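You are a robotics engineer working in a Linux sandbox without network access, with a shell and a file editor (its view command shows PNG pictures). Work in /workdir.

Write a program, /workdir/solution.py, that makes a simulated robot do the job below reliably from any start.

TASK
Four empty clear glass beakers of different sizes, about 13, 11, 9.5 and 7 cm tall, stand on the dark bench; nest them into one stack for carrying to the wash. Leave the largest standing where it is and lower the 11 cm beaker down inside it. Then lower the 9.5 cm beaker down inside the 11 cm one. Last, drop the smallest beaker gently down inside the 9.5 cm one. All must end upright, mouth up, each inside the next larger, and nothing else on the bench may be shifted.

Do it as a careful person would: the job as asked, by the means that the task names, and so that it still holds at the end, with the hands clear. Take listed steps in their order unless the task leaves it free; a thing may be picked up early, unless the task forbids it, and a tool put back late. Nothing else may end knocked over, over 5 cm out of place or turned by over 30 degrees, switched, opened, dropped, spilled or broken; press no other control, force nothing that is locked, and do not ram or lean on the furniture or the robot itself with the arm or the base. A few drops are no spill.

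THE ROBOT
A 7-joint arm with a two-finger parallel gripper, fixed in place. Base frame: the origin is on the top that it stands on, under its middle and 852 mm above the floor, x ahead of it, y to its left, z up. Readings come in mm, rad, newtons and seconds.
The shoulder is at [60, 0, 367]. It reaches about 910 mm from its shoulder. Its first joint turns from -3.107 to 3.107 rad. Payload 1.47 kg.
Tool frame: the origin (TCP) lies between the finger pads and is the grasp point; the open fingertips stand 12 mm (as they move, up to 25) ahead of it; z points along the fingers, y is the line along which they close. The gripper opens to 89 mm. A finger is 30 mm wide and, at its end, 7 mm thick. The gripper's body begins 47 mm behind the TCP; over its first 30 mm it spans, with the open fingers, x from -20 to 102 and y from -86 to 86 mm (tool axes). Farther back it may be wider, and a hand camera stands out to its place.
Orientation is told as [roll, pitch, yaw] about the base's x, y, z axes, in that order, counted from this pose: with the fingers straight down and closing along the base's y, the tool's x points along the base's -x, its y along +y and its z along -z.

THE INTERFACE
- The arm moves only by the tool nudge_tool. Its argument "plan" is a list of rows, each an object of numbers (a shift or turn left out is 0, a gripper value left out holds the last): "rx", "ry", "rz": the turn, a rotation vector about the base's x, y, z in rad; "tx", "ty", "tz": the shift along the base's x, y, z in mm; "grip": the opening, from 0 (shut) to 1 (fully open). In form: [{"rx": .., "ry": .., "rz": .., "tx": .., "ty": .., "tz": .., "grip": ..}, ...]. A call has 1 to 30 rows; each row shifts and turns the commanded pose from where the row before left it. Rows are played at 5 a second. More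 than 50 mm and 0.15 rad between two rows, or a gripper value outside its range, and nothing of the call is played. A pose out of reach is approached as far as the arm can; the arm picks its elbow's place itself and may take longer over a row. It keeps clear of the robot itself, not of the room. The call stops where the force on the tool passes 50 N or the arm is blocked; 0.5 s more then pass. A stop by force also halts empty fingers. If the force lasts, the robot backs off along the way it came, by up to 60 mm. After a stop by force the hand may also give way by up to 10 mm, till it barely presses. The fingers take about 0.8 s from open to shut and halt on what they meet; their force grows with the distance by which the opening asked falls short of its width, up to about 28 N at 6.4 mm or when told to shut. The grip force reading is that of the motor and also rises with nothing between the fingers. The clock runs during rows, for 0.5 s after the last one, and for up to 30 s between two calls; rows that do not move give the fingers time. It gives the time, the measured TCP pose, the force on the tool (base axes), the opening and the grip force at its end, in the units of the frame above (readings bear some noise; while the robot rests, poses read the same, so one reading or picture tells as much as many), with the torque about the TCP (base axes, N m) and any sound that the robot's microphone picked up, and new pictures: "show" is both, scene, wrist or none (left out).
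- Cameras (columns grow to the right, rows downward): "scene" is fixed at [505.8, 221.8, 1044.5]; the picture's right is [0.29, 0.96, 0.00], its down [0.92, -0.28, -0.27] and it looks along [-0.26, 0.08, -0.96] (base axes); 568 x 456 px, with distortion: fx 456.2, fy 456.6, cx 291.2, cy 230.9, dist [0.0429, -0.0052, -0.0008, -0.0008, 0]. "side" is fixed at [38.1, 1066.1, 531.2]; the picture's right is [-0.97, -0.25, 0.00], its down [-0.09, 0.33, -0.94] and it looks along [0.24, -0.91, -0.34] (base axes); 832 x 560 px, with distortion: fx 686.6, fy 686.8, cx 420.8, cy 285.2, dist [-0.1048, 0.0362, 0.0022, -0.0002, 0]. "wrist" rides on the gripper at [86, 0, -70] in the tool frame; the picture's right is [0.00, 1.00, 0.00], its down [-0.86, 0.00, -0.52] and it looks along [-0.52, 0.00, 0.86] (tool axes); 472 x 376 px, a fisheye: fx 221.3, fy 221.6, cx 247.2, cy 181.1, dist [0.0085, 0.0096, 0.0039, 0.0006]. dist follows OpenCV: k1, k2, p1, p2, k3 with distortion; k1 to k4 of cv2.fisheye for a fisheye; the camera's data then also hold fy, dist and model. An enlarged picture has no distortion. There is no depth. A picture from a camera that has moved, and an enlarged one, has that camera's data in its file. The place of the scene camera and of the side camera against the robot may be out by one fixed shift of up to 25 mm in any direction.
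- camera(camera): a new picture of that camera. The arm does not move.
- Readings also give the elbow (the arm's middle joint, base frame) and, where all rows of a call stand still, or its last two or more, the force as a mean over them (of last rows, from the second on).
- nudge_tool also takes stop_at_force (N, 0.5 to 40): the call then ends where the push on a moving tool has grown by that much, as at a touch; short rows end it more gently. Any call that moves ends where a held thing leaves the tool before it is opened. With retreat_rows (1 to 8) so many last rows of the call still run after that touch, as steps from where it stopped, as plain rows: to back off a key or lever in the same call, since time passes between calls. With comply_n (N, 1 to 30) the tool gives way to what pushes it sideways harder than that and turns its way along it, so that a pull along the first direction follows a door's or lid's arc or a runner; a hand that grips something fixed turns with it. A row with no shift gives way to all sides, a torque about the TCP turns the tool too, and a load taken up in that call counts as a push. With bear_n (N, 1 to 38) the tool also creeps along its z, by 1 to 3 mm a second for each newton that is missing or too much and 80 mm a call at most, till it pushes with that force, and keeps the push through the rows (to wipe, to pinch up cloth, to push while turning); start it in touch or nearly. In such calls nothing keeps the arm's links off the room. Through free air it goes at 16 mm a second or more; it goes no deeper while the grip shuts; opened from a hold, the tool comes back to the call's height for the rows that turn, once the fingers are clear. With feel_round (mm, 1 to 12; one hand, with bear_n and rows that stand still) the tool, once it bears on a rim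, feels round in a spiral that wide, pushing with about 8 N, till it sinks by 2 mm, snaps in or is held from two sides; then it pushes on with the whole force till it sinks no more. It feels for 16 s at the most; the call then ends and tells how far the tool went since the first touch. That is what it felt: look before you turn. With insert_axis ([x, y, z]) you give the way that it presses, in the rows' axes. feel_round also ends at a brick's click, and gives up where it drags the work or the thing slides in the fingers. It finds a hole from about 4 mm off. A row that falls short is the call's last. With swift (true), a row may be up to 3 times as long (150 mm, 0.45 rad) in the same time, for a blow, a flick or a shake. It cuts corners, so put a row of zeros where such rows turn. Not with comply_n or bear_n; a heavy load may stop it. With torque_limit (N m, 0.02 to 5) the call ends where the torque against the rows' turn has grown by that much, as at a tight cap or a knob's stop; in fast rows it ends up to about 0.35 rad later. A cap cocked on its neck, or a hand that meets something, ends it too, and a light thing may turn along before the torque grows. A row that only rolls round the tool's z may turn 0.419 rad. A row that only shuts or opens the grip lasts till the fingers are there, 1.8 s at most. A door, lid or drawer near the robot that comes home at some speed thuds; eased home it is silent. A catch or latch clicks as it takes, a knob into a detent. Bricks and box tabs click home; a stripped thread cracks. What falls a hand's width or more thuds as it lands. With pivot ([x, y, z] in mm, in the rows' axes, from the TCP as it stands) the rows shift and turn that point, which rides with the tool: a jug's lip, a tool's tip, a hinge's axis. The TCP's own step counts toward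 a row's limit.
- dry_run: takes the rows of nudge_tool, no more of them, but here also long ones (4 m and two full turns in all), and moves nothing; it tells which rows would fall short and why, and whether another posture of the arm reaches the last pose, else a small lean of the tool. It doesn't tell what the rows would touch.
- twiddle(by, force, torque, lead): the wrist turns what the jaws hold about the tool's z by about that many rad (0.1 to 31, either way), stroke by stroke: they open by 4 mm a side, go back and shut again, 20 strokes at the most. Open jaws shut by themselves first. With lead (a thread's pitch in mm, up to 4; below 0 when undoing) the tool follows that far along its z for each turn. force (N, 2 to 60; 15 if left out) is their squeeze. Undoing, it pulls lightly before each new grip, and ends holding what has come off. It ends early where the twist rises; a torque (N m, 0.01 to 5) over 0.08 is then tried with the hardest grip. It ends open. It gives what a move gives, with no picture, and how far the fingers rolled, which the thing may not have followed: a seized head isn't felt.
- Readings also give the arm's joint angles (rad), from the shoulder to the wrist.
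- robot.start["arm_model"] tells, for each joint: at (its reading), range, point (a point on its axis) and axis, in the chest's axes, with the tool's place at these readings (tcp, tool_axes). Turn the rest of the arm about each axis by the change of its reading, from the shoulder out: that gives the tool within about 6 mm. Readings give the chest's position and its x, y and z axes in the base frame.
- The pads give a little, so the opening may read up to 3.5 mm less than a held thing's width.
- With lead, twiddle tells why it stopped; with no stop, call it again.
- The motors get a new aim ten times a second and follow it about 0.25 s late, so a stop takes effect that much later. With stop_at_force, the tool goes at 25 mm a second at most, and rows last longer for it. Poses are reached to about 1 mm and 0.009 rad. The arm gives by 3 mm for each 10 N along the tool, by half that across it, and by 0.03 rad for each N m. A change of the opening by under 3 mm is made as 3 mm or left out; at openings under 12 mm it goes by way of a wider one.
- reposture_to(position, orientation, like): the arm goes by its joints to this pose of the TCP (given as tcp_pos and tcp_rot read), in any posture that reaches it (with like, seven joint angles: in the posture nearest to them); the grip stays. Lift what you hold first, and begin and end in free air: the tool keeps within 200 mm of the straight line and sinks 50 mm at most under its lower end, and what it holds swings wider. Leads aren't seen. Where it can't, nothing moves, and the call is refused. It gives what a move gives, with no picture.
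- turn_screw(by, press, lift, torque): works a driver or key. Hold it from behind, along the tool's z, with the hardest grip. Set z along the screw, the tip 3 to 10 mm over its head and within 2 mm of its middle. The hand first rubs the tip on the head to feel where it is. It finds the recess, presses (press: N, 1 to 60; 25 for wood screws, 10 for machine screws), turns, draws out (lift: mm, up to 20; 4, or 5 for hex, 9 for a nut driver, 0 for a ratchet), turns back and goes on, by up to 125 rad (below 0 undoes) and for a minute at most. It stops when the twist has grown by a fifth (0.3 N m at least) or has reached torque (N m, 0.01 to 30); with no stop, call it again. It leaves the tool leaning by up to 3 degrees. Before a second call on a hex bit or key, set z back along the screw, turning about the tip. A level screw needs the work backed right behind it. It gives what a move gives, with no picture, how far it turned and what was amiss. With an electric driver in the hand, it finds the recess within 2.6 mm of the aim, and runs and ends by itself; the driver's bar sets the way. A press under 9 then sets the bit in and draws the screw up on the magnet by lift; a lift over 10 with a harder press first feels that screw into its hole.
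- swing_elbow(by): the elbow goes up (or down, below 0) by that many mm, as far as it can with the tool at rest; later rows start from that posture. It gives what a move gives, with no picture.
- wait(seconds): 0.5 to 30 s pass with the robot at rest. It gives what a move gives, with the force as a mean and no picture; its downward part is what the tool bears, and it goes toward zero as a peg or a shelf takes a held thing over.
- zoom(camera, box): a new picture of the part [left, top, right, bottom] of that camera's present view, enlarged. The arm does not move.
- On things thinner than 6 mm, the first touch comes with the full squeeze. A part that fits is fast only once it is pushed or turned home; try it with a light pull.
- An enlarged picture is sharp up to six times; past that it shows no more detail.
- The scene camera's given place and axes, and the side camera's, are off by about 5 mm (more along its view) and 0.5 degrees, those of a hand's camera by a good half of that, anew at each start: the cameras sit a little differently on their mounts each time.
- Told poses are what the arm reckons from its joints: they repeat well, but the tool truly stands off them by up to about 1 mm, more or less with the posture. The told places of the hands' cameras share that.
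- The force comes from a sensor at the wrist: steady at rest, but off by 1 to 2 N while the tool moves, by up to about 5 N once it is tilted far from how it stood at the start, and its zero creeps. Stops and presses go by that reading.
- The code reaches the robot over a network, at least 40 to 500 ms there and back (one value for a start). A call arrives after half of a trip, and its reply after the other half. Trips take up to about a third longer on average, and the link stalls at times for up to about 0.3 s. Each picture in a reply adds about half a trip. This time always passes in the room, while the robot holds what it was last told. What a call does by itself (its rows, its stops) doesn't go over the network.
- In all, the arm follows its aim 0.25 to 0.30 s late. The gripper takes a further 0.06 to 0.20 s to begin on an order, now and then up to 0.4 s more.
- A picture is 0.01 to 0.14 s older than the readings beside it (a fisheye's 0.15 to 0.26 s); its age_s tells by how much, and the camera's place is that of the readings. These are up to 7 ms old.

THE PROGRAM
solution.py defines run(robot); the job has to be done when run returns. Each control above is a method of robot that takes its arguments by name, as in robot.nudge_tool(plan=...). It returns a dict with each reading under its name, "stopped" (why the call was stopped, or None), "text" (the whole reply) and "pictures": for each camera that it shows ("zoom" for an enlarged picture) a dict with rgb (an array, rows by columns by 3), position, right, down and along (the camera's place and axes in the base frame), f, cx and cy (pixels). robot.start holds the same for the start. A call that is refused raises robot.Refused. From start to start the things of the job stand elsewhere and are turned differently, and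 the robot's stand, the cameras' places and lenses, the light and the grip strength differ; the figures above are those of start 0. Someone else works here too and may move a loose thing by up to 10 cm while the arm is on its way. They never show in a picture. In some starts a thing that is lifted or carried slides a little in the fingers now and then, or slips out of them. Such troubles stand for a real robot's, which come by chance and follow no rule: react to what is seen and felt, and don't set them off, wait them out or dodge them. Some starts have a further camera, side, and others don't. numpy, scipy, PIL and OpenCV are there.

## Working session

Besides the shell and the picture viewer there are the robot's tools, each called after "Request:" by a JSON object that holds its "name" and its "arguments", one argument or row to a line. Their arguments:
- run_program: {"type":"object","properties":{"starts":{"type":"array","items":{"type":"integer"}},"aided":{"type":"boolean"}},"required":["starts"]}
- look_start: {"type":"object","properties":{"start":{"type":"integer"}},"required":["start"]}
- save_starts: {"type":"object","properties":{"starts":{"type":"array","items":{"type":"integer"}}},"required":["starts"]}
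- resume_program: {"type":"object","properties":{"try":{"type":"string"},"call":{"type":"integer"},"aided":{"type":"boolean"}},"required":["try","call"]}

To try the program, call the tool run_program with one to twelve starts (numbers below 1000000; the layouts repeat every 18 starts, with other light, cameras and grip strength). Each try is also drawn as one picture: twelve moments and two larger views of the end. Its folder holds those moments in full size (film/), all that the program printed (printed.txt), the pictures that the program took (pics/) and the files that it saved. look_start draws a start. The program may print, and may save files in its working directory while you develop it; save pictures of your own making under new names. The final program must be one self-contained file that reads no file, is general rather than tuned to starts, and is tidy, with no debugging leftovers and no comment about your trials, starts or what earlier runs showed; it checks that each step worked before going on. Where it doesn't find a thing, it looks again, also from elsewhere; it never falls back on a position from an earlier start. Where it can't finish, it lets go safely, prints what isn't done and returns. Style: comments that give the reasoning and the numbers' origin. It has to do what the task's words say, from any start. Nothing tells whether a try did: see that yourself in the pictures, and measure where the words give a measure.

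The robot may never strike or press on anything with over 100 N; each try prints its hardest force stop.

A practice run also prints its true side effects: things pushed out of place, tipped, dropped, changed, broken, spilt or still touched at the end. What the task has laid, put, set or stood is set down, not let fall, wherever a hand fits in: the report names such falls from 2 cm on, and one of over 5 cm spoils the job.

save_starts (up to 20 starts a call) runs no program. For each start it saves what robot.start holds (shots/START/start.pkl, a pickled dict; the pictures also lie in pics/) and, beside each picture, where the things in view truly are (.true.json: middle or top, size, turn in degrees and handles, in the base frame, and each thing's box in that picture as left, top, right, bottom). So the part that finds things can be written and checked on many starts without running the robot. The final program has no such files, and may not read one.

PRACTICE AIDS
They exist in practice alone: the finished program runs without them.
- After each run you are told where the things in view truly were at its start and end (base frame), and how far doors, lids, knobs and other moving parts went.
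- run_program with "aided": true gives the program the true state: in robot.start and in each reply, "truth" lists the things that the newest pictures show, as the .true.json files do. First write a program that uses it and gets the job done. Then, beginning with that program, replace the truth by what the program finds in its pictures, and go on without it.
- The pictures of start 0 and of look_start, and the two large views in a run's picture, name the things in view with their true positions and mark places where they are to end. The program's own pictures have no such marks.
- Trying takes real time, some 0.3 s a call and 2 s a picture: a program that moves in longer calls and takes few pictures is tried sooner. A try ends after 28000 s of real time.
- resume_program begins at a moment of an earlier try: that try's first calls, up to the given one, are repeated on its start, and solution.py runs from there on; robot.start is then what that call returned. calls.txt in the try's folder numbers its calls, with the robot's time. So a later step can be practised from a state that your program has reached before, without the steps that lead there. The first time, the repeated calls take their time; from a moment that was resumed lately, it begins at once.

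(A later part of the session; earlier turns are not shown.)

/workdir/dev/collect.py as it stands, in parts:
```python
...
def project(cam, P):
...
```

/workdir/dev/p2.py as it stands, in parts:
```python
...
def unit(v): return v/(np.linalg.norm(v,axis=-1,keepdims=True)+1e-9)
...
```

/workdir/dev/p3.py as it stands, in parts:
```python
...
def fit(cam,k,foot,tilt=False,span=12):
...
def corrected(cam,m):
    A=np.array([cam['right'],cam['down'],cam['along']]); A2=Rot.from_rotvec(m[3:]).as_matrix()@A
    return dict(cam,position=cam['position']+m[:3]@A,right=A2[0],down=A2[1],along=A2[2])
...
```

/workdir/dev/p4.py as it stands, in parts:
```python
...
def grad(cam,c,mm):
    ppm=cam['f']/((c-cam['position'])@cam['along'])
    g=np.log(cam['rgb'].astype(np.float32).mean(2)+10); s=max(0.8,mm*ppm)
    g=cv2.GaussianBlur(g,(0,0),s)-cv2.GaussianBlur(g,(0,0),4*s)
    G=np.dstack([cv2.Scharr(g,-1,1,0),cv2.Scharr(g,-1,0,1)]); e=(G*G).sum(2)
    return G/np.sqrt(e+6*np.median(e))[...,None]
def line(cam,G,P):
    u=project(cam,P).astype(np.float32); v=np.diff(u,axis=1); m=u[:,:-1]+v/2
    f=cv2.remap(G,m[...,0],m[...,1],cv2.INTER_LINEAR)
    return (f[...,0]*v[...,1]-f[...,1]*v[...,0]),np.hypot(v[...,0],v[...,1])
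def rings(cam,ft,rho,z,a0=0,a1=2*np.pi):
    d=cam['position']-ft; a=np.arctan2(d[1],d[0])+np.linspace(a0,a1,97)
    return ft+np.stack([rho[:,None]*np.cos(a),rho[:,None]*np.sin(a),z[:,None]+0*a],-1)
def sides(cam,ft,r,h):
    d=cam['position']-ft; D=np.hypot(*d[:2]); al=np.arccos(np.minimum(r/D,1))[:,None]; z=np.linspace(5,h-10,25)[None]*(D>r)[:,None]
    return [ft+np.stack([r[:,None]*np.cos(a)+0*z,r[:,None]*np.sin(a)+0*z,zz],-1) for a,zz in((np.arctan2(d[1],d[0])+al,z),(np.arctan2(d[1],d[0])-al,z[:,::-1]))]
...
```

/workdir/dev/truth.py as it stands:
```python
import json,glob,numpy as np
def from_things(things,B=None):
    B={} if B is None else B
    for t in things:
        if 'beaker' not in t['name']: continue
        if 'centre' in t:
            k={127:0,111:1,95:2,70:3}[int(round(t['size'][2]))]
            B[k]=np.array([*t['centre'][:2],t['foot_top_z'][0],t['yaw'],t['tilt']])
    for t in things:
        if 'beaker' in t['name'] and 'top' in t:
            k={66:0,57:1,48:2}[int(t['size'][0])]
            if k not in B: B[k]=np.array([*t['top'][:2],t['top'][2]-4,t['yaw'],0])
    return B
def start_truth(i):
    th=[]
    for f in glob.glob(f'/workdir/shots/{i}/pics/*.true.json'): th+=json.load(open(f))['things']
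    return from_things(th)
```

```bash
cd /workdir; cat > dev/p5.py <<'E'
from p4 import *
np.set_printoptions(precision=1,suppress=True,linewidth=200)
def nm(fn,n): return minimize(fn,np.zeros(n),method='Nelder-Mead',options=dict(initial_simplex=np.vstack([np.zeros(n),np.eye(n)*.7]),xatol=0.02,fatol=1e-4))
def sc(cam,G,k,ft):
    h,R=SZ[k]; A=np.array
    L=[line(cam,G,P) for P in [rings(cam,ft,A([R*1.02+.8]),A([h-.5])),*sides(cam,ft,A([R]),h)]]
    return sum(s.sum() for s,w in L)/sum(w.sum() for s,w in L)
if __name__=='__main__':
  rr=np.arange(-6,4,.2); zz=np.arange(-8,8,.25); RR,ZZ=[x.ravel() for x in np.meshgrid(rr,zz)]
  M=np.zeros((4,4,len(RR))); Sd=np.zeros((4,len(rr))); N=np.zeros(4); dz=[[] for _ in range(4)]
  for f in sorted(glob.glob('/workdir/runs/00[78]*/out.pkl')):
    o,_=pickle.load(open(f,'rb')); first=True
    for p in o:
        t=p['tag']
        if t[:-1] in('src','hoverz','cal') or (t=='tgt' and first):
            if t=='tgt': first=False
            k=0 if t=='tgt' else int(t[-1]); h,R=SZ[k]
            if p['B'][k][4]>5: continue
            p=dict(p,cx=p['cx']-.5,cy=p['cy']-.5)
            ft=fit(p,k,p['B'][k][:3])[0]; top=ft+[0,0,h]; ray=unit(top-p['position']); ft=ft+(top-p['position'])*.03
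            for mm in(1,.4):
                G=grad(p,ft+[0,0,h],mm)
                x=nm(lambda x:-sc(p,G,k,ft+[x[0],x[1],0]+ray*3*x[2]),3).x
                ft=ft+[x[0],x[1],0]+ray*3*x[2]
            dz[k].append(ft[2]-p['B'][k][2])
            for j,(z0,a0,a1) in enumerate([(h,-1.5,1.5),(h,1.6,4.7),(0,-1.2,1.2),(0,1.6,4.7)]):
                s,w=line(p,G,rings(p,ft,R+RR,z0+ZZ,a0,a1)); M[k,j]+=s.sum(1)/w.sum(1)
            for P in sides(p,ft,R+rr,h): s,w=line(p,G,P); Sd[k]+=s.sum(1)/(w.sum(1)+5)
            N[k]+=1
  im=np.vstack([np.hstack([(M[k,j]/N[k]).reshape(len(zz),-1)[::-1] for j in range(4)]) for k in range(4)])
  cv2.imwrite('/tmp/a.png',cv2.resize(np.clip(128+200*im,0,255).astype(np.uint8),None,fx=4,fy=3))
  for k in range(4):
    print(k,'side',rr[Sd[k].argmax()].round(1),(Sd[k].max()/N[k]/2).round(2),'dz',np.mean(dz[k]).round(1),np.std(dz[k]).round(1))
    for j in range(4): print('    ',j,*[f'({RR[i]:.1f},{ZZ[i]:.1f}) {M[k,j,i]/N[k]:.2f}' for i in (M[k,j].argmax(),M[k,j].argmin())])
E
python dev/p5.py
```

```text
0 side 0.2 0.44 dz 3.0 3.8
     0 (1.6,-0.8) 0.81 (-0.4,-4.2) -0.63
     1 (1.6,-0.2) 0.79 (3.0,0.2) -0.44
     2 (0.2,5.2) 0.47 (2.4,7.8) -0.29
     3 (-2.8,3.8) 0.26 (-5.4,5.2) -0.28
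1 side 0.0 0.41 dz 2.7 3.6
     0 (1.6,-0.5) 0.78 (-0.4,-4.0) -0.50
     1 (1.6,-0.5) 0.74 (3.0,0.0) -0.39
     2 (0.0,4.2) 0.28 (-1.6,3.0) -0.28
     3 (-6.0,-2.8) 0.10 (-0.8,3.2) -0.24
2 side 0.0 0.45 dz 3.5 4.4
     0 (1.4,-0.8) 0.74 (-0.2,-2.8) -0.51
     1 (1.4,-0.2) 0.73 (2.6,0.5) -0.38
     2 (-0.2,4.2) 0.40 (-1.6,4.0) -0.35
     3 (-4.2,6.8) 0.15 (-1.2,4.5) -0.26
3 side 0.0 0.49 dz 0.8 4.1
     0 (1.2,-1.2) 0.89 (-0.6,-3.8) -0.86
     1 (1.2,-0.2) 0.80 (0.0,-7.8) -0.54
     2 (-0.6,2.2) 0.70 (-1.8,2.8) -0.63
     3 (-4.4,6.0) 0.38 (-1.8,4.0) -0.50
```

View /tmp/a.png

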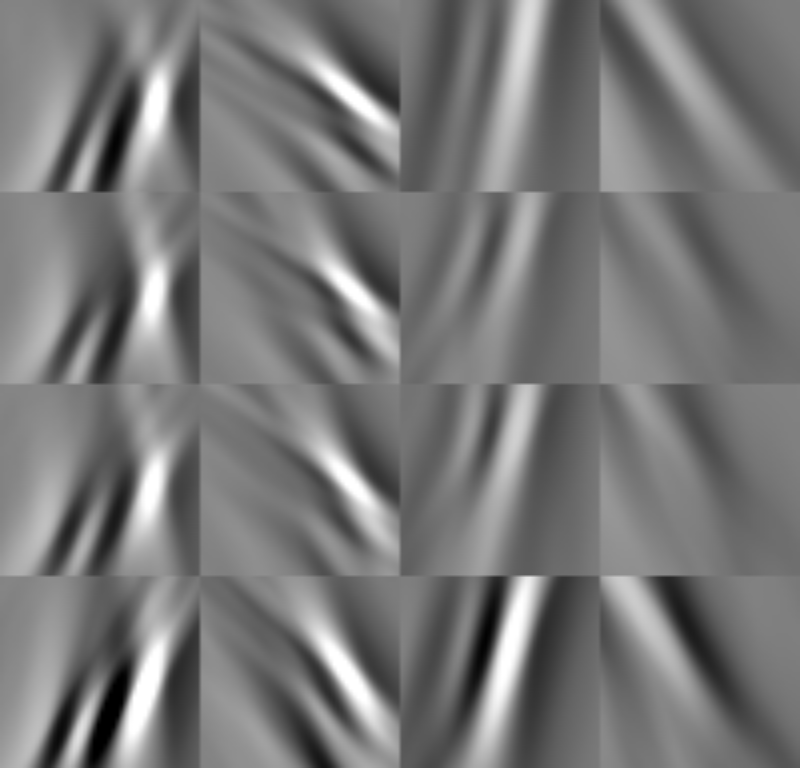

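```bash
cd /workdir; python -c "
import cv2,numpy as np
ims=[cv2.imread(f'shots/{i}/pics/000_scene.png') for i in (14,16,15,10,4,17)]
print([i.shape for i in ims])
ims=[cv2.resize(i,(568,456)) for i in ims]
cv2.imwrite('/tmp/a.png',np.vstack([np.hstack(ims[:3]),np.hstack(ims[3:])]))
"; ls runs/008_start14 runs/008_start14/film; python - <<'E'
import sys; sys.path.insert(0,'/workdir/dev')
from truth import *; import pickle
for i in range(18):
    B=start_truth(i); th=[]
    for f in glob.glob(f'/workdir/shots/{i}/pics/*.true.json'): th+=json.load(open(f))['things']
    b={tuple(t['centre'][:2])+(t['yaw'],) for t in th if 'binder' in t['name'] and 'centre' in t}
    s=pickle.load(open(f'/workdir/shots/{i}/start.pkl','rb'))
    print(i,[B[k][:2].astype(int).tolist() for k in range(4)],b,np.round(s['pictures']['scene']['position']),np.round(s['tcp_pos']))
E
```

```text
[(456, 568, 3), (456, 568, 3), (456, 568, 3), (456, 568, 3), (456, 568, 3), (456, 568, 3)]
runs/008_start14:
calls.txt
film
film.png
out.pkl
pics
printed.txt
solution.py

runs/008_start14/film:
00_0s.png
01_14s.png
02_27s.png
03_41s.png
04_53s.png
05_67s.png
06_82s.png
07_96s.png
08_107s.png
09_122s.png
10_138s.png
11_158s.png
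0 [[258, 157], [440, 356], [117, 297], [594, 300]] set() [ 506.  222. 1044.] [ 93. 517. 403.]
1 [[559, 522], [326, 473], [293, 293], [693, 423]] set() [313.   5. 988.] [343. 410. 420.]
2 [[385, 189], [387, 497], [289, 389], [502, 294]] {(372.0, -143.0, -138.0), (309.0, -200.0, -138.0)} [303. 384. 974.] [379.  99. 397.]
3 [[400, 323], [613, 516], [579, 378], [531, 161]] set() [ 613.  210. 1003.] [344. 310. 425.]
4 [[411, 297], [514, 450], [161, 329], [746, 417]] {(358.0, -211.0, -138.0), (421.0, -154.0, -138.0), (294.0, -267.0, -138.0)} [ 221.  473. 1062.] [462.  21. 341.]
5 [[190, 261], [411, 361], [348, 212], [630, 242]] set() [ 533.   95. 1021.] [152. 389. 343.]
6 [[348, 200], [433, 511], [198, 348], [568, 277]] set() [ 275.  292. 1002.] [129. 362. 425.]
7 [[397, 227], [408, 399], [256, 473], [515, 465]] set() [386. 600. 969.] [ 22. 356. 418.]
8 [[273, -150], [434, -182], [733, -178], [378, 67]] set() [ 394.  251. 1361.] [ 357. -387.  407.]
9 [[514, 457], [308, 520], [299, 260], [681, 436]] {(318.0, -195.0, -136.0), (258.0, -254.0, -136.0), (379.0, -136.0, -136.0)} [ 374.  475. 1059.] [320.  22. 438.]
10 [[354, 184], [568, 553], [110, 331], [552, 305]] set() [ 497.  346. 1071.] [ 22. 510. 399.]
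11 [[297, 289], [358, 482], [185, 396], [644, 301]] {(396.0, -102.0, -134.0)} [ 175.  482. 1365.] [240. 281. 337.]
12 [[481, 227], [472, 486], [237, 221], [604, 356]] set() [ 396.  143. 1025.] [372. 384. 385.]
13 [[365, 194], [263, 442], [117, 265], [468, 267]] {(378.0, -187.0, -130.0), (433.0, -122.0, -130.0)} [ 196.  603. 1272.] [366. 168. 338.]
14 [[352, 95], [429, 538], [285, 472], [655, 286]] set() [ 313.   69. 1056.] [157. 433. 347.]
15 [[256, 123], [455, 504], [317, 571], [518, 231]] set() [ 308.  228. 1058.] [144. 496. 341.]
16 [[319, 304], [542, 285], [364, 126], [494, 387]] {(386.0, -168.0, -135.0), (446.0, -108.0, -135.0), (325.0, -228.0, -135.0)} [220. 365. 965.] [458.  70. 350.]
17 [[457, -102], [355, 230], [579, -24], [843, -121]] set() [ 669.  107. 1129.] [371. 384. 427.]
```

View /tmp/a.png

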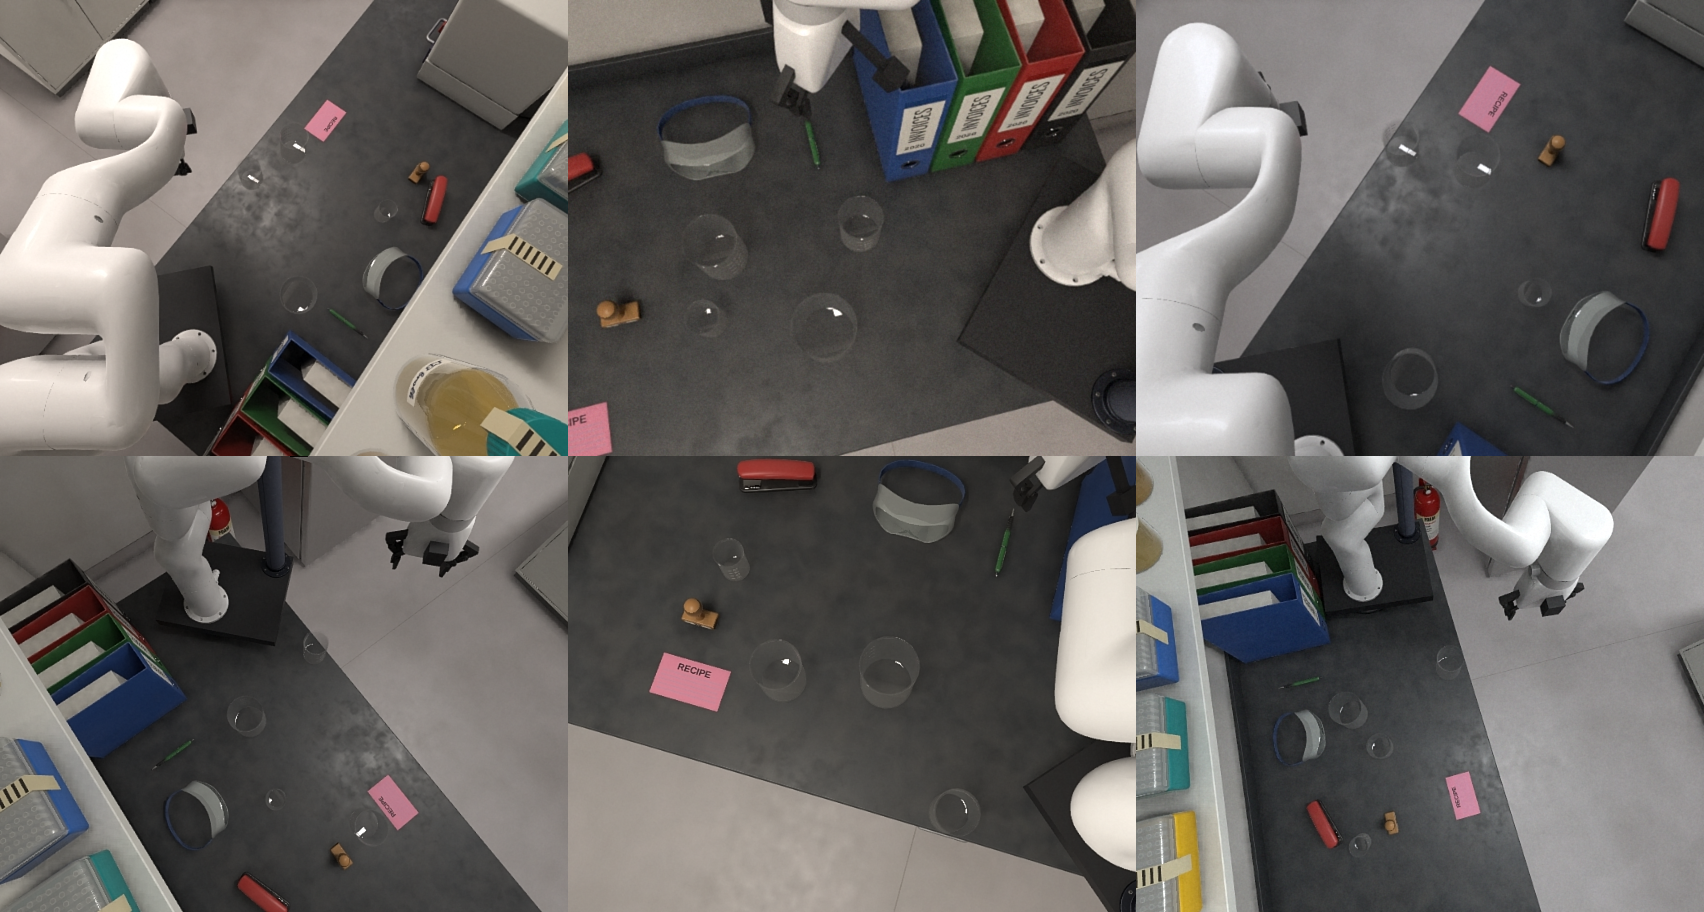

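```bash
cd /workdir; cat > dev/z3.py <<'E'
from p5 import *
allobs=pickle.load(open('/tmp/obs.pkl','rb'))
for lipr,liph in [(1.5,-.5),(1.8,-.5),(1.8,1)]:
  print('lip',lipr,liph); Z=[];E=[]
  for f,obs in allobs.items():
    # rescale to the new lip radius
    obs=[(p,k,p['position']+(c-p['position'])*(SZ[k][1]+lipr)/(SZ[k][1]-.2)) for p,k,c in obs]
    cal=[o for o in obs if o[0]['tag'].startswith('cal')]; k=cal[0][1]; cal+=[o for o in obs if o[0]['tag']==f'hoverz{k}']
    def res(x):
        r=[x[3:6]/[3,3,5],x[6:]/.009]
        for p,_,c in cal:
            cam=corrected(p,x[3:]); d=np.linalg.norm(c-p['position'])
            r+=[(project(cam,x[:3])-project(p,c))*d/p['f']/.3,[(np.linalg.norm(x[:3]-cam['position'])-d)/2]]
        return np.concatenate(r)
    s=least_squares(res,np.r_[cal[0][2],np.zeros(6)],loss='soft_l1',x_scale=[1]*6+[.003]*3)
    e=s.x[:3]-cal[0][0]['B'][k][:3]-[0,0,SZ[k][0]+liph]; Z.append([*e,s.x[5]])
    for p,k,c in obs:
        if p['tag'][:3] in('src','tgt'):
            cam=corrected(p,s.x[3:]); A=lambda c:np.array([c['right'],c['down'],c['along']])
            ray=A(p)@(c-p['position'])@A(cam); T=p['B'][k][:3]+[0,0,SZ[k][0]+liph]
            q=cam['position']+ray/ray[2]*(T[2]+e[2]-cam['position'][2]); E.append([*(q-T)[:2],(cam['position']+ray-q)[2]])
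    if lipr==1.5: print(f[-15:-8],len(cal),k,e,s.x[3:6],s.x[6:]*1000,s.fun[6:].reshape(-1,3).mean(0),np.abs(s.fun[6:]).max().round(1))
  print(np.mean(Z,0),np.std(Z,0),'others',np.mean(E,0),np.std(E,0),np.abs(E).max(0))
E
python dev/z3.py
python - <<'E'
import pickle,cv2,numpy as np
ims=[]
for f,t in [('008_start14','hover0'),('008_start16','hover2'),('008_start16','start'),('008_start14','overw1'),('008_start14','overw3'),('007_start15','hover0')]:
    o,_=pickle.load(open(f'/workdir/runs/{f}/out.pkl','rb'))
    p=[p for p in o if p['tag']==t and p['cam']=='wrist'][0]; ims.append(p['rgb'][...,::-1])
cv2.imwrite('/tmp/a.png',np.vstack([np.hstack(ims[:3]),np.hstack(ims[3:])]))
E
```

```text
lip 1.5 -0.5
_start0 5 3 [ 0.7 -0.4  0.6] [-2.4 -0.1 -2.1] [-1.5  2.9  1.4] [-0. -0. -0.] 0.6
start15 3 3 [-0.4  0.6  2.9] [1.1 2.5 4.3] [ 4.5 -0.5  0.8] [0.  0.  0.1] 0.5
_start1 4 3 [ 1.2  0.4 -0.4] [-0.1  1.1  3.6] [-0.2  3.3  1.1] [-0.1  0.   0.1] 1.0
start10 5 3 [-0.4 -0.2  1. ] [-0.8 -1.3  7.2] [-3.2  1.1  1.3] [-0.  -0.   0.1] 0.4
start14 4 3 [-0.3  0.3 -0.2] [-0.6  0.4 -4.8] [-0.7  2.4 -0.2] [-0.  0. -0.] 0.9
start16 5 3 [ 0.1 -0.1  1.1] [ 3.1 -1.3  5.8] [-4.2 -1.3  0.4] [-0.  -0.   0.1] 0.9
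start17 5 3 [ 0.  -0.3  0.9] [3.9 0.9 8.7] [ 3.  -9.3  0.4] [-0.1 -0.   0.1] 1.2
_start2 5 3 [-0.1  0.5  1.4] [0.9 1.  1.7] [-1.1  5.6 -0.9] [-0.  -0.   0.1] 0.8
_start3 5 3 [ 0.9 -1.1  1.2] [0.1 2.  4.9] [-0.1 -1.8 -1. ] [0.  0.  0.1] 0.9
_start5 5 3 [0.7 0.2 0.4] [ 0.8 -2.3  1.3] [ -5.3 -10.4  -0.6] [-0.1 -0.   0. ] 1.7
_start8 5 3 [ 0.6 -1.1  0.9] [0.3 1.3 2.3] [-3.4 -1.8  0.7] [0.  0.  0.1] 1.0
[ 0.3 -0.1  0.9  3. ] [0.5 0.6 0.8 3.8] others [ 0.4 -0.  -0.8] [0.5 0.5 1.7] [1.3 1.4 5. ]
lip 1.8 -0.5
[ 0.3 -0.1  0.8  1.7] [0.5 0.6 0.7 3.9] others [ 0.3 -0.  -0.7] [0.5 0.5 2. ] [1.2 1.5 5.3]
lip 1.8 1
[ 0.3 -0.1 -0.7  1.7] [0.5 0.6 0.7 3.9] others [ 0.3 -0.  -0.7] [0.5 0.5 2. ] [1.2 1.5 5.3]
```

View /tmp/a.png

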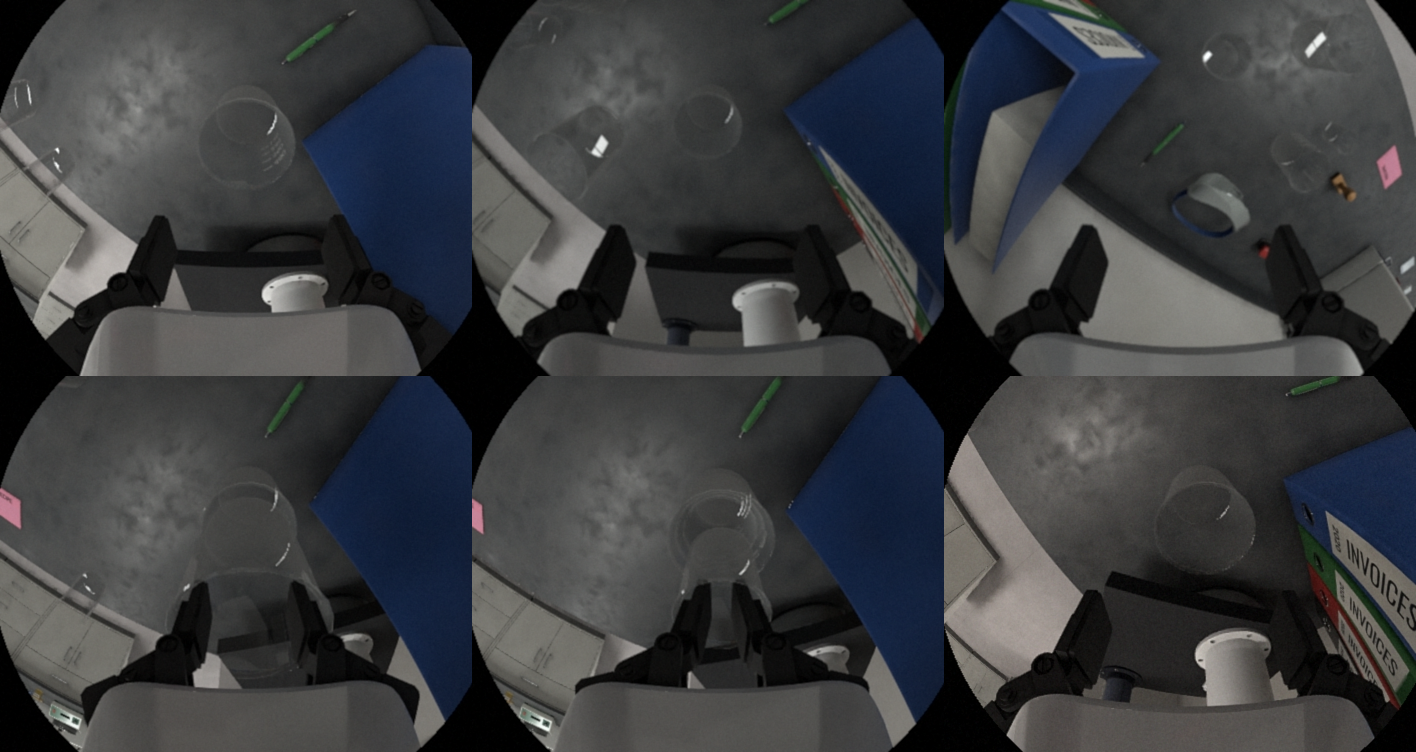

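```bash
cd /workdir; cat > dev/vis.py <<'E'
import cv2
import numpy as np
from scipy import ndimage
from scipy.optimize import least_squares, minimize
from scipy.spatial.transform import Rotation
HEIGHT = (127, 111, 95, 70)
RADIUS = (47, 41, 35, 26.5)
LIP = 1.7
UP = np.array([0.0, 0.0, 1.0])
SHOULDER = np.array([60.0, 0.0, 367.0])
INSET=1.0
def norm(v): return np.linalg.norm(v, axis=-1)
def unit(v): return v / (norm(v)[..., None] + 1e-9)
def grid(*axes): return np.stack(np.meshgrid(*axes, indexing="ij"), -1).reshape(-1, len(axes)).astype(float)
def axes_of(cam): return np.array([cam["right"], cam["down"], cam["along"]])
def project(cam, points):
    x, y, z = np.moveaxis((points - cam["position"]) @ axes_of(cam).T, -1, 0)
    if cam.get("model") == "fisheye":
        r = np.hypot(x, y) + 1e-9
        angle = np.arctan2(r, z)
        scale = angle * np.polyval([*cam["dist"][::-1], 1], angle ** 2) / r
    else:
        scale = 1 / np.maximum(z, 1)
    return np.stack([cam["f"] * x * scale + cam["cx"] - 0.5, cam["f"] * y * scale + cam["cy"] - 0.5], -1).astype(np.float32)
def pixels_per_mm(cam, point): return cam["f"] / norm(point - cam["position"])
def log_grey(cam): return np.log(cam["rgb"].astype(np.float32).mean(2) + 10)
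def blur(image, sigma): return cv2.GaussianBlur(image, (0, 0), sigma)
def line_field(cam, width):
    width = max(0.8, width)
    grey = blur(log_grey(cam), max(0.8, 0.35 * width))
    gx, gy = cv2.Scharr(grey, -1, 1, 0), cv2.Scharr(grey, -1, 0, 1)
    power = gx * gx + gy * gy
    grain = 2 * np.median(power) + 1e-6
    tensor = blur(np.dstack([gx * gx - gy * gy, 2 * gx * gy, power]) / np.sqrt(power + grain)[..., None], width)
    field = tensor[..., :2] / (tensor[..., 2:] + 0.7 * np.sqrt(grain))
    return field - 0.7 * blur(field, 5 * width)
def edge_field(cam, width):
    width = max(0.8, width)
    grey = blur(log_grey(cam), width) - blur(log_grey(cam), 4 * width)
    slope = np.dstack([cv2.Scharr(grey, -1, 1, 0), cv2.Scharr(grey, -1, 0, 1)])
    power = (slope ** 2).sum(2)
    return slope / np.sqrt(power + 6 * np.median(power) + 1e-9)[..., None]
def trace(cam, field, k, feet, inset, n, axis=UP):
    h, r = HEIGHT[k], RADIUS[k] - inset
    feet = np.atleast_2d(feet)[:, None]
    axis = np.atleast_2d(axis)[:, None]
    across = np.cross(axis, cam["position"] - feet)
    v = unit(across); u = np.cross(v, axis)
    turn = np.linspace(0, 2 * np.pi, 8 * n + 1)[:, None]
    ring = np.cos(turn) * u + np.sin(turn) * v
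    cos = np.minimum(r / (norm(across)[..., None] + 1e-9), 1); sin = np.sqrt(1 - cos ** 2)
    rise = np.linspace(5, h - 9, 2 * n + 1)[:, None] * (cos < 1) * axis
    curves = [(h - 0.5 - inset) * axis + (r + LIP) * ring, r * (cos * u + sin * v) + rise, r * (cos * u - sin * v) + rise[:, ::-1], 3 * axis + (r - 0.7) * ring]
    pixels = [project(cam, feet + c) for c in curves]
    steps = np.hstack([np.diff(p, axis=1) for p in pixels])
    middles = np.hstack([p[:, :-1] for p in pixels]) + steps / 2
    return cv2.remap(field, middles, None, cv2.INTER_LINEAR), unit(steps), norm(steps)
def line_match(cam, field, k, feet, axis=UP):
    f, d, length = trace(cam, field, k, feet, INSET, 4, axis)
    agree = f[..., 0] * (d[..., 1] ** 2 - d[..., 0] ** 2) - 2 * f[..., 1] * d[..., 0] * d[..., 1]
    length[:, -32:] *= 0.6
    agree = agree.reshape(len(f), -1, 4).mean(2)
    weight = length.reshape(len(f), -1, 4).sum(2) + 1e-9
    mean = np.average(agree, 1, weight)
    return mean - 0.5 * np.sqrt(np.average((agree - mean[:, None]) ** 2, 1, weight))
def edge_match(cam, field, k, feet, axis=UP):
    f, d, length = (a[:, :144] for a in trace(cam, field, k, feet, 0, 12, axis))
    return np.average(f[..., 0] * d[..., 1] - f[..., 1] * d[..., 0], 1, length + 1e-9)
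def search(cam, bench):
    xs, ys = np.arange(-200, 950, 3), np.arange(-850, 850, 3)
    feet = grid(xs, ys, [bench])
    pixel = project(cam, feet + 45 * UP)
    reach = norm((feet - SHOULDER)[:, :2])
    index = np.flatnonzero((pixel > 0).all(1) & (pixel < cam["rgb"].shape[1::-1]).all(1) & (reach > 170) & (reach < 860))
    if not len(index): return []
    field = line_field(cam, 1.3 * np.median(pixels_per_mm(cam, feet[index])))
    scores = np.zeros((4, len(feet)))
    for part in np.array_split(index, len(index) // 1000 + 1):
        scores[:, part] = [line_match(cam, field, k, feet[part]) for k in range(4)]
    best = scores.max(0).reshape(len(xs), len(ys))
    peaks = np.flatnonzero((best == ndimage.maximum_filter(best, 21)) & (best > 0.08))
    return [(best.flat[i], scores[:, i].argmax(), feet[i]) for i in peaks]
def fit(cam, k, foot, span, depths=(0,)):
    lip = HEIGHT[k] * UP
    scale = pixels_per_mm(cam, foot + lip)
    def best(match, field, span, step):
        ray = foot + lip - cam["position"]
        shifts = np.arange(-span, span + 0.1, step)
        feet = foot + grid(shifts, shifts, depths) @ [[1, 0, 0], [0, 1, 0], ray / ray[2]]
        s=np.hstack([match(cam, field, k, f) for f in np.array_split(feet,len(feet)//1000+1)])
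        return feet[s.argmax()],s.max()
    s0=0
    if span: foot,s0 = best(line_match, line_field(cam, 1.3 * scale), span, 2)
    foot,s1 = best(edge_match, edge_field(cam, 0.7 * scale), 5, 0.7)
    field = edge_field(cam, 0.4 * scale)
    basis = np.array([[1, 0, 0], [0, 1, 0], 3 * unit(foot + lip - cam["position"])])
    r = minimize(lambda x: -edge_match(cam, field, k, foot + x @ basis)[0], np.zeros(3), method="Nelder-Mead", options=dict(initial_simplex=0.5 * np.eye(4, 3), xatol=0.02, fatol=1e-4))
    return foot + r.x @ basis, -r.fun, s0, s1
def remounted(cam, mount):
    right, down, along = Rotation.from_rotvec(mount[3:]).as_matrix() @ axes_of(cam)
    return dict(cam, position=cam["position"] + mount[:3] @ axes_of(cam), right=right, down=down, along=along)
def solve_mount(sightings):
    def misfit(x):
        errors = [x[3:] / [3, 3, 5, 0.009, 0.009, 0.009]]
        for cam, lip in sightings:
            true = remounted(cam, x[3:])
            seen = axes_of(cam) @ (lip - cam["position"]); due = axes_of(true) @ (x[:3] - true["position"])
            errors += [(unit(due) - unit(seen)) * norm(seen) / 0.3, [(norm(due) - norm(seen)) / 2]]
        return np.concatenate(errors)
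    r = least_squares(misfit, np.r_[sightings[0][1], np.zeros(6)], loss="soft_l1", x_scale=[1] * 6 + [0.003] * 3)
    return r.x[:3], r.x[3:], np.abs(r.fun).max()
E
cat > dev/t1.py <<'E'
import sys,glob,pickle,time; sys.path.insert(0,'/workdir/dev')
import vis; from vis import *
def show(pk,B):
    o=[];kept=[]
    for sc,k,p in sorted(pk,key=lambda t:-t[0]):
        p=p[:2]
        if any(np.linalg.norm(p-q)<40 for q in kept): continue
        kept.append(p)
        j=min(B,key=lambda j:np.linalg.norm(B[j][:2]-p)); d=np.linalg.norm(B[j][:2]-p)
        o.append(f"{sc*100:.0f}"+(f"[{k}{'=' if j==k else '!'}{d:.0f}]" if d<45 else '-'))
    return ' '.join(o[:6])
vis.INSET=float(sys.argv[1])
for f in sorted(glob.glob('/workdir/runs/00[78]*/out.pkl')):
    o,_=pickle.load(open(f,'rb')); B=[p for p in o if p['tag']=='hover3'][0]['B']; t=time.time()
    print(sys.argv[1],f[-15:-8],'scene',show(sum([search(p,-5) for p in o if p['tag']=='tile_scene'],[]),B),round(time.time()-t),flush=True)
E
export OMP_NUM_THREADS=1; python dev/t1.py 1.0 > /tmp/1.txt & python dev/t1.py 0.3 > /tmp/2.txt; wait; cat /tmp/1.txt /tmp/2.txt
cat > dev/t2.py <<'E'
import sys,glob,pickle,time; sys.path.insert(0,'/workdir/dev')
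from vis import *
np.set_printoptions(precision=1,suppress=True,linewidth=220)
E={}
for f in sorted(glob.glob('/workdir/runs/00[78]*/out.pkl')):
    o,_=pickle.load(open(f,'rb')); cal=[p for p in o if p['tag'].startswith('cal')]; k=int(cal[0]['tag'][-1])
    lip,m,e=solve_mount([(p,fit(p,k,p['B'][k][:3]+[5,-4,3],20,(-6,0,6))[0]+HEIGHT[k]*UP) for p in cal]); dz=lip[2]-HEIGHT[k]-cal[0]['B'][k][2]
    E.setdefault('cal',[]).append([*(lip-HEIGHT[k]*UP-cal[0]['B'][k][:3]),e,0,0])
    def one(tag,p,k,b,span):
        cam=remounted(p,m); b=b+dz*UP; ft,s,s0,s1=fit(cam,k,b+[1.3,-.9,0],span); ray=ft+HEIGHT[k]*UP-cam['position']
        e=ft+ray/ray[2]*(b[2]-ft[2])-b; E.setdefault(tag,[]).append([*e[:2],ft[2]-b[2],s*100,s0*100,s1*100])
    for p in o:
        t=p['tag']; B=p['B']
        if len(B)<4: continue
        n=sum(norm(B[j][:2]-B[0][:2])<12 and B[j][2]<30 for j in (1,2,3))
        if t[:-1] in('src','hoverz') and B[int(t[-1])][4]<5:
            k=int(t[-1]); one(t,p,k,B[k][:3],20)
            if t[0]=='s': one('wrongsize',p,k-1,B[k][:3],20)
            if t[0]=='h' and k<3: one('wrongsize2',p,k+1,B[k][:3],20)
        if t in('tgt','after') or t[:-1]=='over':
            one(f'{t[:4]}_n{n}',p,0,B[0][:3],20); one(f'{t[:4]}_n{n}_fine',p,0,B[0][:3],0)
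            if n: one(f'{t[:4]}_inner{n}',p,n,B[n][:3],0)
            if n<3 and t!='over'+t[-1]: one(f'absent{n+1}',p,n+1,B[n][:3]+4*UP,0)
for t,e in sorted(E.items()): e=np.array(e); print(f'{t:14}',len(e),'med',np.median(e,0),'min',e.min(0),'max',e.max(0))
E
python dev/t2.py
```

```text
1.0 _start0 scene 37[0=9] 33[2=6] 31[3=6] 30[1=6] 14- 12- 4
1.0 start15 scene 36[0=4] 30[3=7] 30[1=10] 27[2=8] 12- 10- 4
1.0 _start1 scene 35[3=6] 30[0=8] 26[1=9] 25[2=9] 11- 10- 2
1.0 start10 scene 37[2=10] 37[3=13] 34[0=13] 34[1=7] 15- 15- 6
1.0 start14 scene 38[3=21] 38[0=15] 30[2=17] 26[1=17] 18- 18- 5
1.0 start16 scene 39[2=10] 28[0=9] 28[1=11] 26[3=11] 17- 16- 3
1.0 start17 scene 45[0=6] 43[1=4] 38[3=10] 33[2=7] 21- 15- 7
1.0 _start2 scene 42[0=18] 38[3=18] 37[2=17] 23[1=14] 14- 13- 4
1.0 _start3 scene 40[3=13] 37[2=15] 33[0=12] 32[1=15] 15- 12- 3
1.0 _start5 scene 29[0=21] 25[1=18] 24[2=21] 22[3=16] 12- 12- 4
1.0 _start8 scene 39[2=9] 38[1=11] 37[3=10] 24[0=10] 14- 13- 5
0.3 _start0 scene 37[0=9] 32[2=8] 30[3=6] 23[1=6] 13- 13- 4
0.3 start15 scene 35[0=4] 29[3=7] 28[1=7] 26[2=9] 11- 11- 4
0.3 _start1 scene 34[3=6] 27[0=8] 22[1=9] 19[2=9] 12- 10- 2
0.3 start10 scene 36[2=7] 33[3=13] 31[0=13] 29[1=7] 17- 15- 6
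0.3 start14 scene 39[3=21] 36[0=15] 26[2=20] 24[1=17] 20- 18- 5
0.3 start16 scene 41[2=10] 30[1=11] 26[0=9] 25[3=11] 17- 16- 3
0.3 start17 scene 45[0=6] 42[1=4] 38[3=10] 33[2=7] 18- 15- 7
0.3 _start2 scene 37[0=21] 33[2=17] 32[3=18] 19[1=14] 13- 13- 4
0.3 _start3 scene 39[3=13] 31[0=12] 30[2=15] 26[1=15] 12- 11- 3
0.3 _start5 scene 24[0=21] 22[2=21] 19[3=16] 17[1=18] 14- 13- 4
0.3 _start8 scene 39[2=9] 35[1=11] 34[3=11] 19[0=10] 13- 12- 5
absent1        11 med [ 2.3 -5.4  0.4 18.7  0.  20.6] min [-2.7 -6.7 -4.   8.4  0.  16.1] max [ 6.4 -0.2  2.8 27.7  0.  24.1]
absent2        22 med [ 3.1 -0.8  0.2 16.9  0.  16.7] min [-3.5 -5.1 -2.7  8.2  0.   9.8] max [ 6.6  1.6  4.8 26.8  0.  24. ]
absent3        25 med [-1.4 -1.1  0.2 16.   0.  17.9] min [-4.3 -4.4 -2.7  6.6  0.  10.7] max [ 5.7  4.5  4.2 20.3  0.  24. ]
afte_inner1    11 med [ 0.3 -0.  -0.1 63.2  0.  59.6] min [-0.9 -0.8 -1.2 48.8  0.  52.1] max [ 1.1  0.5  0.6 70.8  0.  64.5]
afte_inner2    11 med [ 0.5  0.   0.2 57.8  0.  56.1] min [-0.2 -0.6 -1.1 48.8  0.  48.4] max [ 0.9  0.8  1.1 75.3  0.  71.1]
afte_inner3    9 med [ 0.2  0.2 -4.1 68.3  0.  54.3] min [-0.3 -1.1 -4.8 49.6  0.  47.5] max [ 1.   0.7 -2.6 76.8  0.  66.2]
afte_n1        11 med [ 0.2  0.1 -0.3 63.3 23.4 60.3] min [-0.8 -0.8 -1.4 54.2 17.  53.8] max [ 1.2  0.6  0.4 83.8 26.9 81. ]
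afte_n1_fine   11 med [ 0.2  0.1 -0.3 63.3  0.  59. ] min [-0.8 -0.8 -1.3 54.2  0.  53.5] max [ 1.3  0.7  0.4 83.8  0.  81. ]
afte_n2        11 med [ 0.3  0.  -0.2 64.5 22.1 62.5] min [-0.5 -0.6 -1.4 52.8 17.6 51.5] max [ 1.3  0.5  0.5 78.2 27.3 77. ]
afte_n2_fine   11 med [ 0.3  0.  -0.2 64.5  0.  62.7] min [-0.5 -0.6 -1.4 52.8  0.  50.9] max [ 1.3  0.5  0.5 78.2  0.  77. ]
afte_n3        9 med [ 0.3 -0.1 -0.3 63.4 21.4 64. ] min [-0.6 -0.7 -1.3 48.6 12.2 50.5] max [ 1.   0.8  0.7 78.5 25.  74.7]
afte_n3_fine   9 med [ 0.3 -0.1 -0.3 63.4  0.  64. ] min [-0.6 -0.7 -1.3 48.6  0.  50.5] max [ 1.1  0.8  0.7 78.5  0.  74.7]
cal            11 med [ 0.1 -0.2  1.   1.2  0.   0. ] min [-0.4 -1.2  0.1  0.6  0.   0. ] max [1.1 0.6 1.9 3.2 0.  0. ]
hoverz0        11 med [ 0.2 -0.1 -0.  77.9 38.1 83.8] min [-0.5 -1.3 -1.4 61.1 28.1 63.8] max [ 1.2  0.9  0.6 90.8 43.9 94.5]
hoverz1        11 med [ 0.2 -0.  -0.1 76.9 36.1 81.5] min [-0.8 -1.5 -1.2 63.4 24.8 61.1] max [ 1.1  0.8  1.6 85.8 40.7 88.4]
hoverz2        11 med [ 0.2 -0.1  0.9 80.2 37.4 86.4] min [-1.  -1.  -0.2 62.6 24.  62. ] max [ 1.9  0.6  2.1 90.  46.5 90.3]
hoverz3        11 med [ 0.7 -0.  -5.5 77.8 37.9 80.2] min [-0.5 -1.4 -6.8 60.6 24.1 61.8] max [ 2.2  1.1 -3.5 86.2 42.5 87.1]
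over_inner1    11 med [ 0.   0.1  0.1 53.7  0.  53.8] min [-0.7 -0.9 -1.1 41.3  0.  44.1] max [ 1.1  1.   1.3 62.   0.  61.5]
over_inner2    10 med [ 0.3 -0.   0.2 51.8  0.  52.4] min [-0.3 -0.6 -1.2 42.8  0.  46.7] max [ 1.   0.8  1.2 64.3  0.  62.9]
over_n0        11 med [ 0.2  0.3  0.6 55.2 23.7 54.1] min [-0.7 -1.1 -1.  40.5 16.5 40.5] max [ 1.   0.7  1.4 76.4 29.9 74.9]
over_n0_fine   11 med [ 0.2  0.3  0.6 55.2  0.  53.7] min [-0.7 -1.1 -1.1 40.4  0.  39.1] max [ 1.   0.7  1.5 76.4  0.  74.9]
over_n1        11 med [ 0.2  0.1 -0.1 56.6 21.4 56.3] min [-0.4 -0.8 -1.2 42.5 16.4 45.5] max [ 1.1  0.8  0.7 67.7 26.4 66.8]
over_n1_fine   11 med [ 0.2  0.1 -0.1 56.6  0.  56.4] min [-0.4 -0.8 -1.1 42.5  0.  45.5] max [ 1.1  0.8  0.6 67.7  0.  66.8]
over_n2        10 med [ 0.1 -0.  -0.1 56.2 22.  57.3] min [-0.6 -0.6 -1.4 42.8 12.7 47.7] max [ 1.2  0.5  0.8 68.9 28.6 69.4]
over_n2_fine   10 med [ 0.1 -0.  -0.1 56.2  0.  57.7] min [-0.6 -0.6 -1.4 42.8  0.  47.5] max [ 1.2  0.5  0.8 68.9  0.  69.4]
src1           11 med [ 0.6 -0.1  0.2 75.5 35.  78.8] min [-0.7 -0.6 -0.9 62.  28.7 49.5] max [ 1.3  0.9  1.7 87.  39.5 89.3]
src2           11 med [ 0.4  0.1  0.3 77.1 38.1 82.8] min [ 0.2 -0.9 -2.8 48.7 28.7 42.9] max [ 1.4  0.7  1.4 91.9 44.3 89.4]
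src3           11 med [ 0.6 -0.  -3.2 80.5 37.7 78.8] min [-0.1 -1.5 -4.3 67.2 29.6 66.2] max [ 1.4  0.8 -1.9 89.3 40.9 88.9]
tgt_inner1     11 med [ 0.3  0.  -0.  70.8  0.  65.7] min [-0.5 -1.  -1.  58.2  0.  55.8] max [ 0.9  0.7  0.7 78.9  0.  72.9]
tgt_inner2     14 med [ 0.4  0.2  0.3 65.9  0.  64.6] min [-0.1 -0.8 -0.9 56.8  0.  58. ] max [ 1.   0.9  1.2 76.9  0.  71.9]
tgt_inner3     9 med [-0.1  0.1 -3.8 70.6  0.  58.4] min [-0.5 -1.3 -4.7 51.6  0.  46.7] max [ 0.8  0.5 -2.6 76.9  0.  66.6]
tgt_n0         11 med [ 0.4 -0.2 -0.2 77.5 35.2 76.6] min [-0.3 -1.  -1.3 65.9 27.1 69.9] max [ 1.1  0.7  0.7 91.5 40.1 90.1]
tgt_n0_fine    11 med [ 0.3 -0.2 -0.2 77.5  0.  76.7] min [-0.3 -1.  -1.3 65.9  0.  70.9] max [ 1.1  0.7  0.7 91.4  0.  90.1]
tgt_n1         11 med [ 0.3  0.1 -0.1 74.5 29.1 70.7] min [-0.3 -1.2 -1.3 62.4 21.6 66.2] max [ 1.1  0.6  0.7 91.8 33.6 88.8]
tgt_n1_fine    11 med [ 0.3  0.1 -0.1 74.5  0.  70.7] min [-0.3 -1.2 -1.2 62.4  0.  67.3] max [ 1.1  0.6  0.7 91.8  0.  88.8]
tgt_n2         14 med [ 0.3  0.  -0.1 75.5 26.4 74.5] min [-0.5 -0.9 -1.3 64.3 21.8 64.7] max [ 1.   0.5  0.8 91.4 30.9 89. ]
tgt_n2_fine    14 med [ 0.3  0.  -0.  75.5  0.  73.9] min [-0.5 -0.9 -1.3 64.3  0.  64.9] max [ 1.   0.5  0.9 91.4  0.  89. ]
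tgt_n3         9 med [ 0.1 -0.1 -0.3 76.4 24.8 67. ] min [-0.8 -0.9 -1.6 62.  18.9 60.1] max [ 1.1  0.6  0.8 89.8 29.2 86.5]
tgt_n3_fine    9 med [ 0.1 -0.1 -0.3 76.4  0.  67. ] min [-0.8 -0.9 -1.6 62.   0.  60.1] max [ 1.1  0.6  0.8 89.8  0.  86.5]
wrongsize      33 med [ 0.2  8.1 -0.5 12.2  3.8 14.1] min [-11.7  -7.9  -5.2   2.5   0.9   6.6] max [20.8 15.4  2.3 21.9  8.5 24.2]
wrongsize2     33 med [ 5.5 -5.  -1.1 21.7  9.  24.2] min [ -3.4 -13.9  -6.1  12.4   4.9  12.9] max [18.1 15.7  1.4 38.8 18.8 53.8]
```

```bash
cd /workdir; cat > dev/t3.py <<'E'
import sys,glob,pickle,time; sys.path.insert(0,'/workdir/dev')
from vis import *
np.set_printoptions(precision=1,suppress=True,linewidth=220)
for f in sorted(glob.glob('/workdir/runs/008*/out.pkl')):
    o,_=pickle.load(open(f,'rb')); cal=[p for p in o if p['tag'].startswith('cal')]; k=int(cal[0]['tag'][-1])
    lip,m,e=solve_mount([(p,fit(p,k,p['B'][k][:3]+[5,-4,3],20,(-6,0,6))[0]+HEIGHT[k]*UP) for p in cal])
    out=[]
    for p in o:
        t=p['tag']; B=p['B']
        if t[:-1] in('held','over'):
            k=int(t[-1]); dep,tip={1:(29,22),2:(24,23),3:(18,24.5)}[k]; h=HEIGHT[k]
            R=Rotation.from_euler('xyz',p['rpy']); top=p['tcp']-R.apply([0,0,-1])*(.75*dep-tip)+dep/4*UP
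            cam=remounted(p,m); F=line_field(cam,1.0*pixels_per_mm(cam,top-h*UP*.7))
            g=np.arange(-20,20.1,1); off=grid(g,g,[0]); ax=unit(h*UP-off); s=line_match(cam,F,k,top-h*ax,ax); i=s.argmax()
            Y=Rotation.from_euler('z',-p['rpy'][2])
            out.append(f"{t} {Y.apply(off[i])[:2]} {s[i]*100:.0f}/{s[len(s)//2]*100:.0f}"+(f" T{Y.apply(B[k][:3]+h*UP-top)}{B[k][4]:.0f}" if t[0]=='o' else ''))
    print(f[-15:-8]); [print('    ',a,b) for a,b in zip(out[::2],out[1::2])]
E
python dev/t3.py
```

```text
_start1
     held1 [ 5.8 -6.9] 13/7 over1 [-2.8 -3. ] 10/6 T[-0.7  0.2 -0.5]0
     held2 [1.4 0.3] 24/24 over2 [ 0.9 -0.5] 20/20 T[ 1.1 -1.1 -1.8]1
     held3 [-0.6 -0.8] 15/15 over3 [-0.8  2.7] 12/10 T[ 1.3  0.3 -1.2]0
start10
     held1 [0. 0.] 22/22 over1 [-2.1  1.9] 20/14 T[ 0.1 -0.6 -0.5]0
     held2 [-2.1  0.8] 22/21 over2 [-3.1  1.9] 18/15 T[ 0.5  0.6 -0.9]0
     held3 [-2.  -1.1] 19/16 over3 [-3.  -1.1] 20/17 T[ 0.2 -0.7  0.2]0
start14
     held1 [0. 0.] 14/14 over1 [-1.5  1.6] 14/12 T[ 0.1 -0.5  0.5]0
     held2 [ 0.9 -0.5] 22/21 over2 [0. 0.] 21/21 T[-0.1 -0.7 -1.3]1
     held3 [0. 0.] 20/20 over3 [0. 0.] 22/22 T[ 0.6  0.5 -0.1]2
start16
     held1 [-4.1  1.7] 9/4 over1 [-4.6  2.3] 14/8 T[-0.7 -0.4  0.2]0
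     held2 [-2.7 -1.6] 14/10 over2 [-1.7 -2.6] 11/6 T[ 0.7 -0.2  0.3]1
     held3 [ 9.7 -3.2] 0/-1 over3 [  3.4 -10.3] 2/-5 T[-221.6  111.1 -154.7]89
start17
     held1 [ 0.9 -2.1] 15/13 over1 [-1.3 -1.5] 11/10 T[-0.1 -0.1 -1.2]1
     held2 [-2.8  0.4] 16/15 over2 [-0.9  2.1] 15/13 T[-0.2  0.1 -1. ]0
_start2
     held1 [-3.5 -0.7] 10/6 over1 [-1.9 -1.2] 11/9 T[ 0.3  0.5 -0.9]1
     held2 [-2.7  1.3] 13/9 over2 [-2.1  1.9] 14/10 T[ 0.1  0.3 -0.9]1
     held3 [ 0. -1.] 18/17 over3 [-1.  -0.1] 15/15 T[ 0.5  0.1 -0.5]1
_start3
     held1 [-2.3  2.2] 11/4 over1 [  8.5 -16.6] 10/3 T[-0.3 -0.4 -0.5]0
     held2 [-3.   0.1] 18/15 over2 [-2.1 -0.7] 16/12 T[ 0.3 -0.1 -0.1]1
     held3 [1.7 1.5] 10/7 over3 [ 2.  -0.3] 14/12 T[1.  0.1 1.4]0
_start5
     held1 [-4.7  2. ] 16/10 over1 [-3.5  1.9] 18/11 T[-0.2  0.2 -0.5]1
     held2 [-3.   1.1] 18/15 over2 [-1.8  1. ] 18/16 T[ 0.2  0.4 -0.5]1
     held3 [-1.2  0.8] 21/21 over3 [0.5 0.9] 20/19 T[ 0.3  0.3 -0.7]1
_start8
     held1 [-3.1  0.6] 19/12 over1 [-2.2 -0.2] 16/13 T[ 0.   0.4 -0.8]0
     held2 [-2.7 -1.6] 16/13 over2 [-3.2  0.1] 15/13 T[ 1.  -0.8 -0.3]0
     held3 [-1.7  1.5] 19/17 over3 [2.  2.5] 14/10 T[ 0.1  0.8 -1. ]1
```

```bash
cd /workdir; python - <<'E'
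import pickle,cv2,numpy as np
ims=[]
for f,t in [('008_start3','held1'),('008_start3','held2'),('008_start3','held3'),('008_start1','held1'),('008_start16','held1'),('008_start5','over1')]:
    o,_=pickle.load(open(f'/workdir/runs/{f}/out.pkl','rb'))
    p=[p for p in o if p['tag']==t][0]; a=p['rgb'][...,::-1].astype(np.float32); m=np.median(a); a=np.clip((a-m)*3+110,0,255).astype(np.uint8); ims.append(cv2.resize(a,(472,472)))
cv2.imwrite('/tmp/a.png',np.vstack([np.hstack(ims[:3]),np.hstack(ims[3:])]))
E
```

```text
(no output)
```

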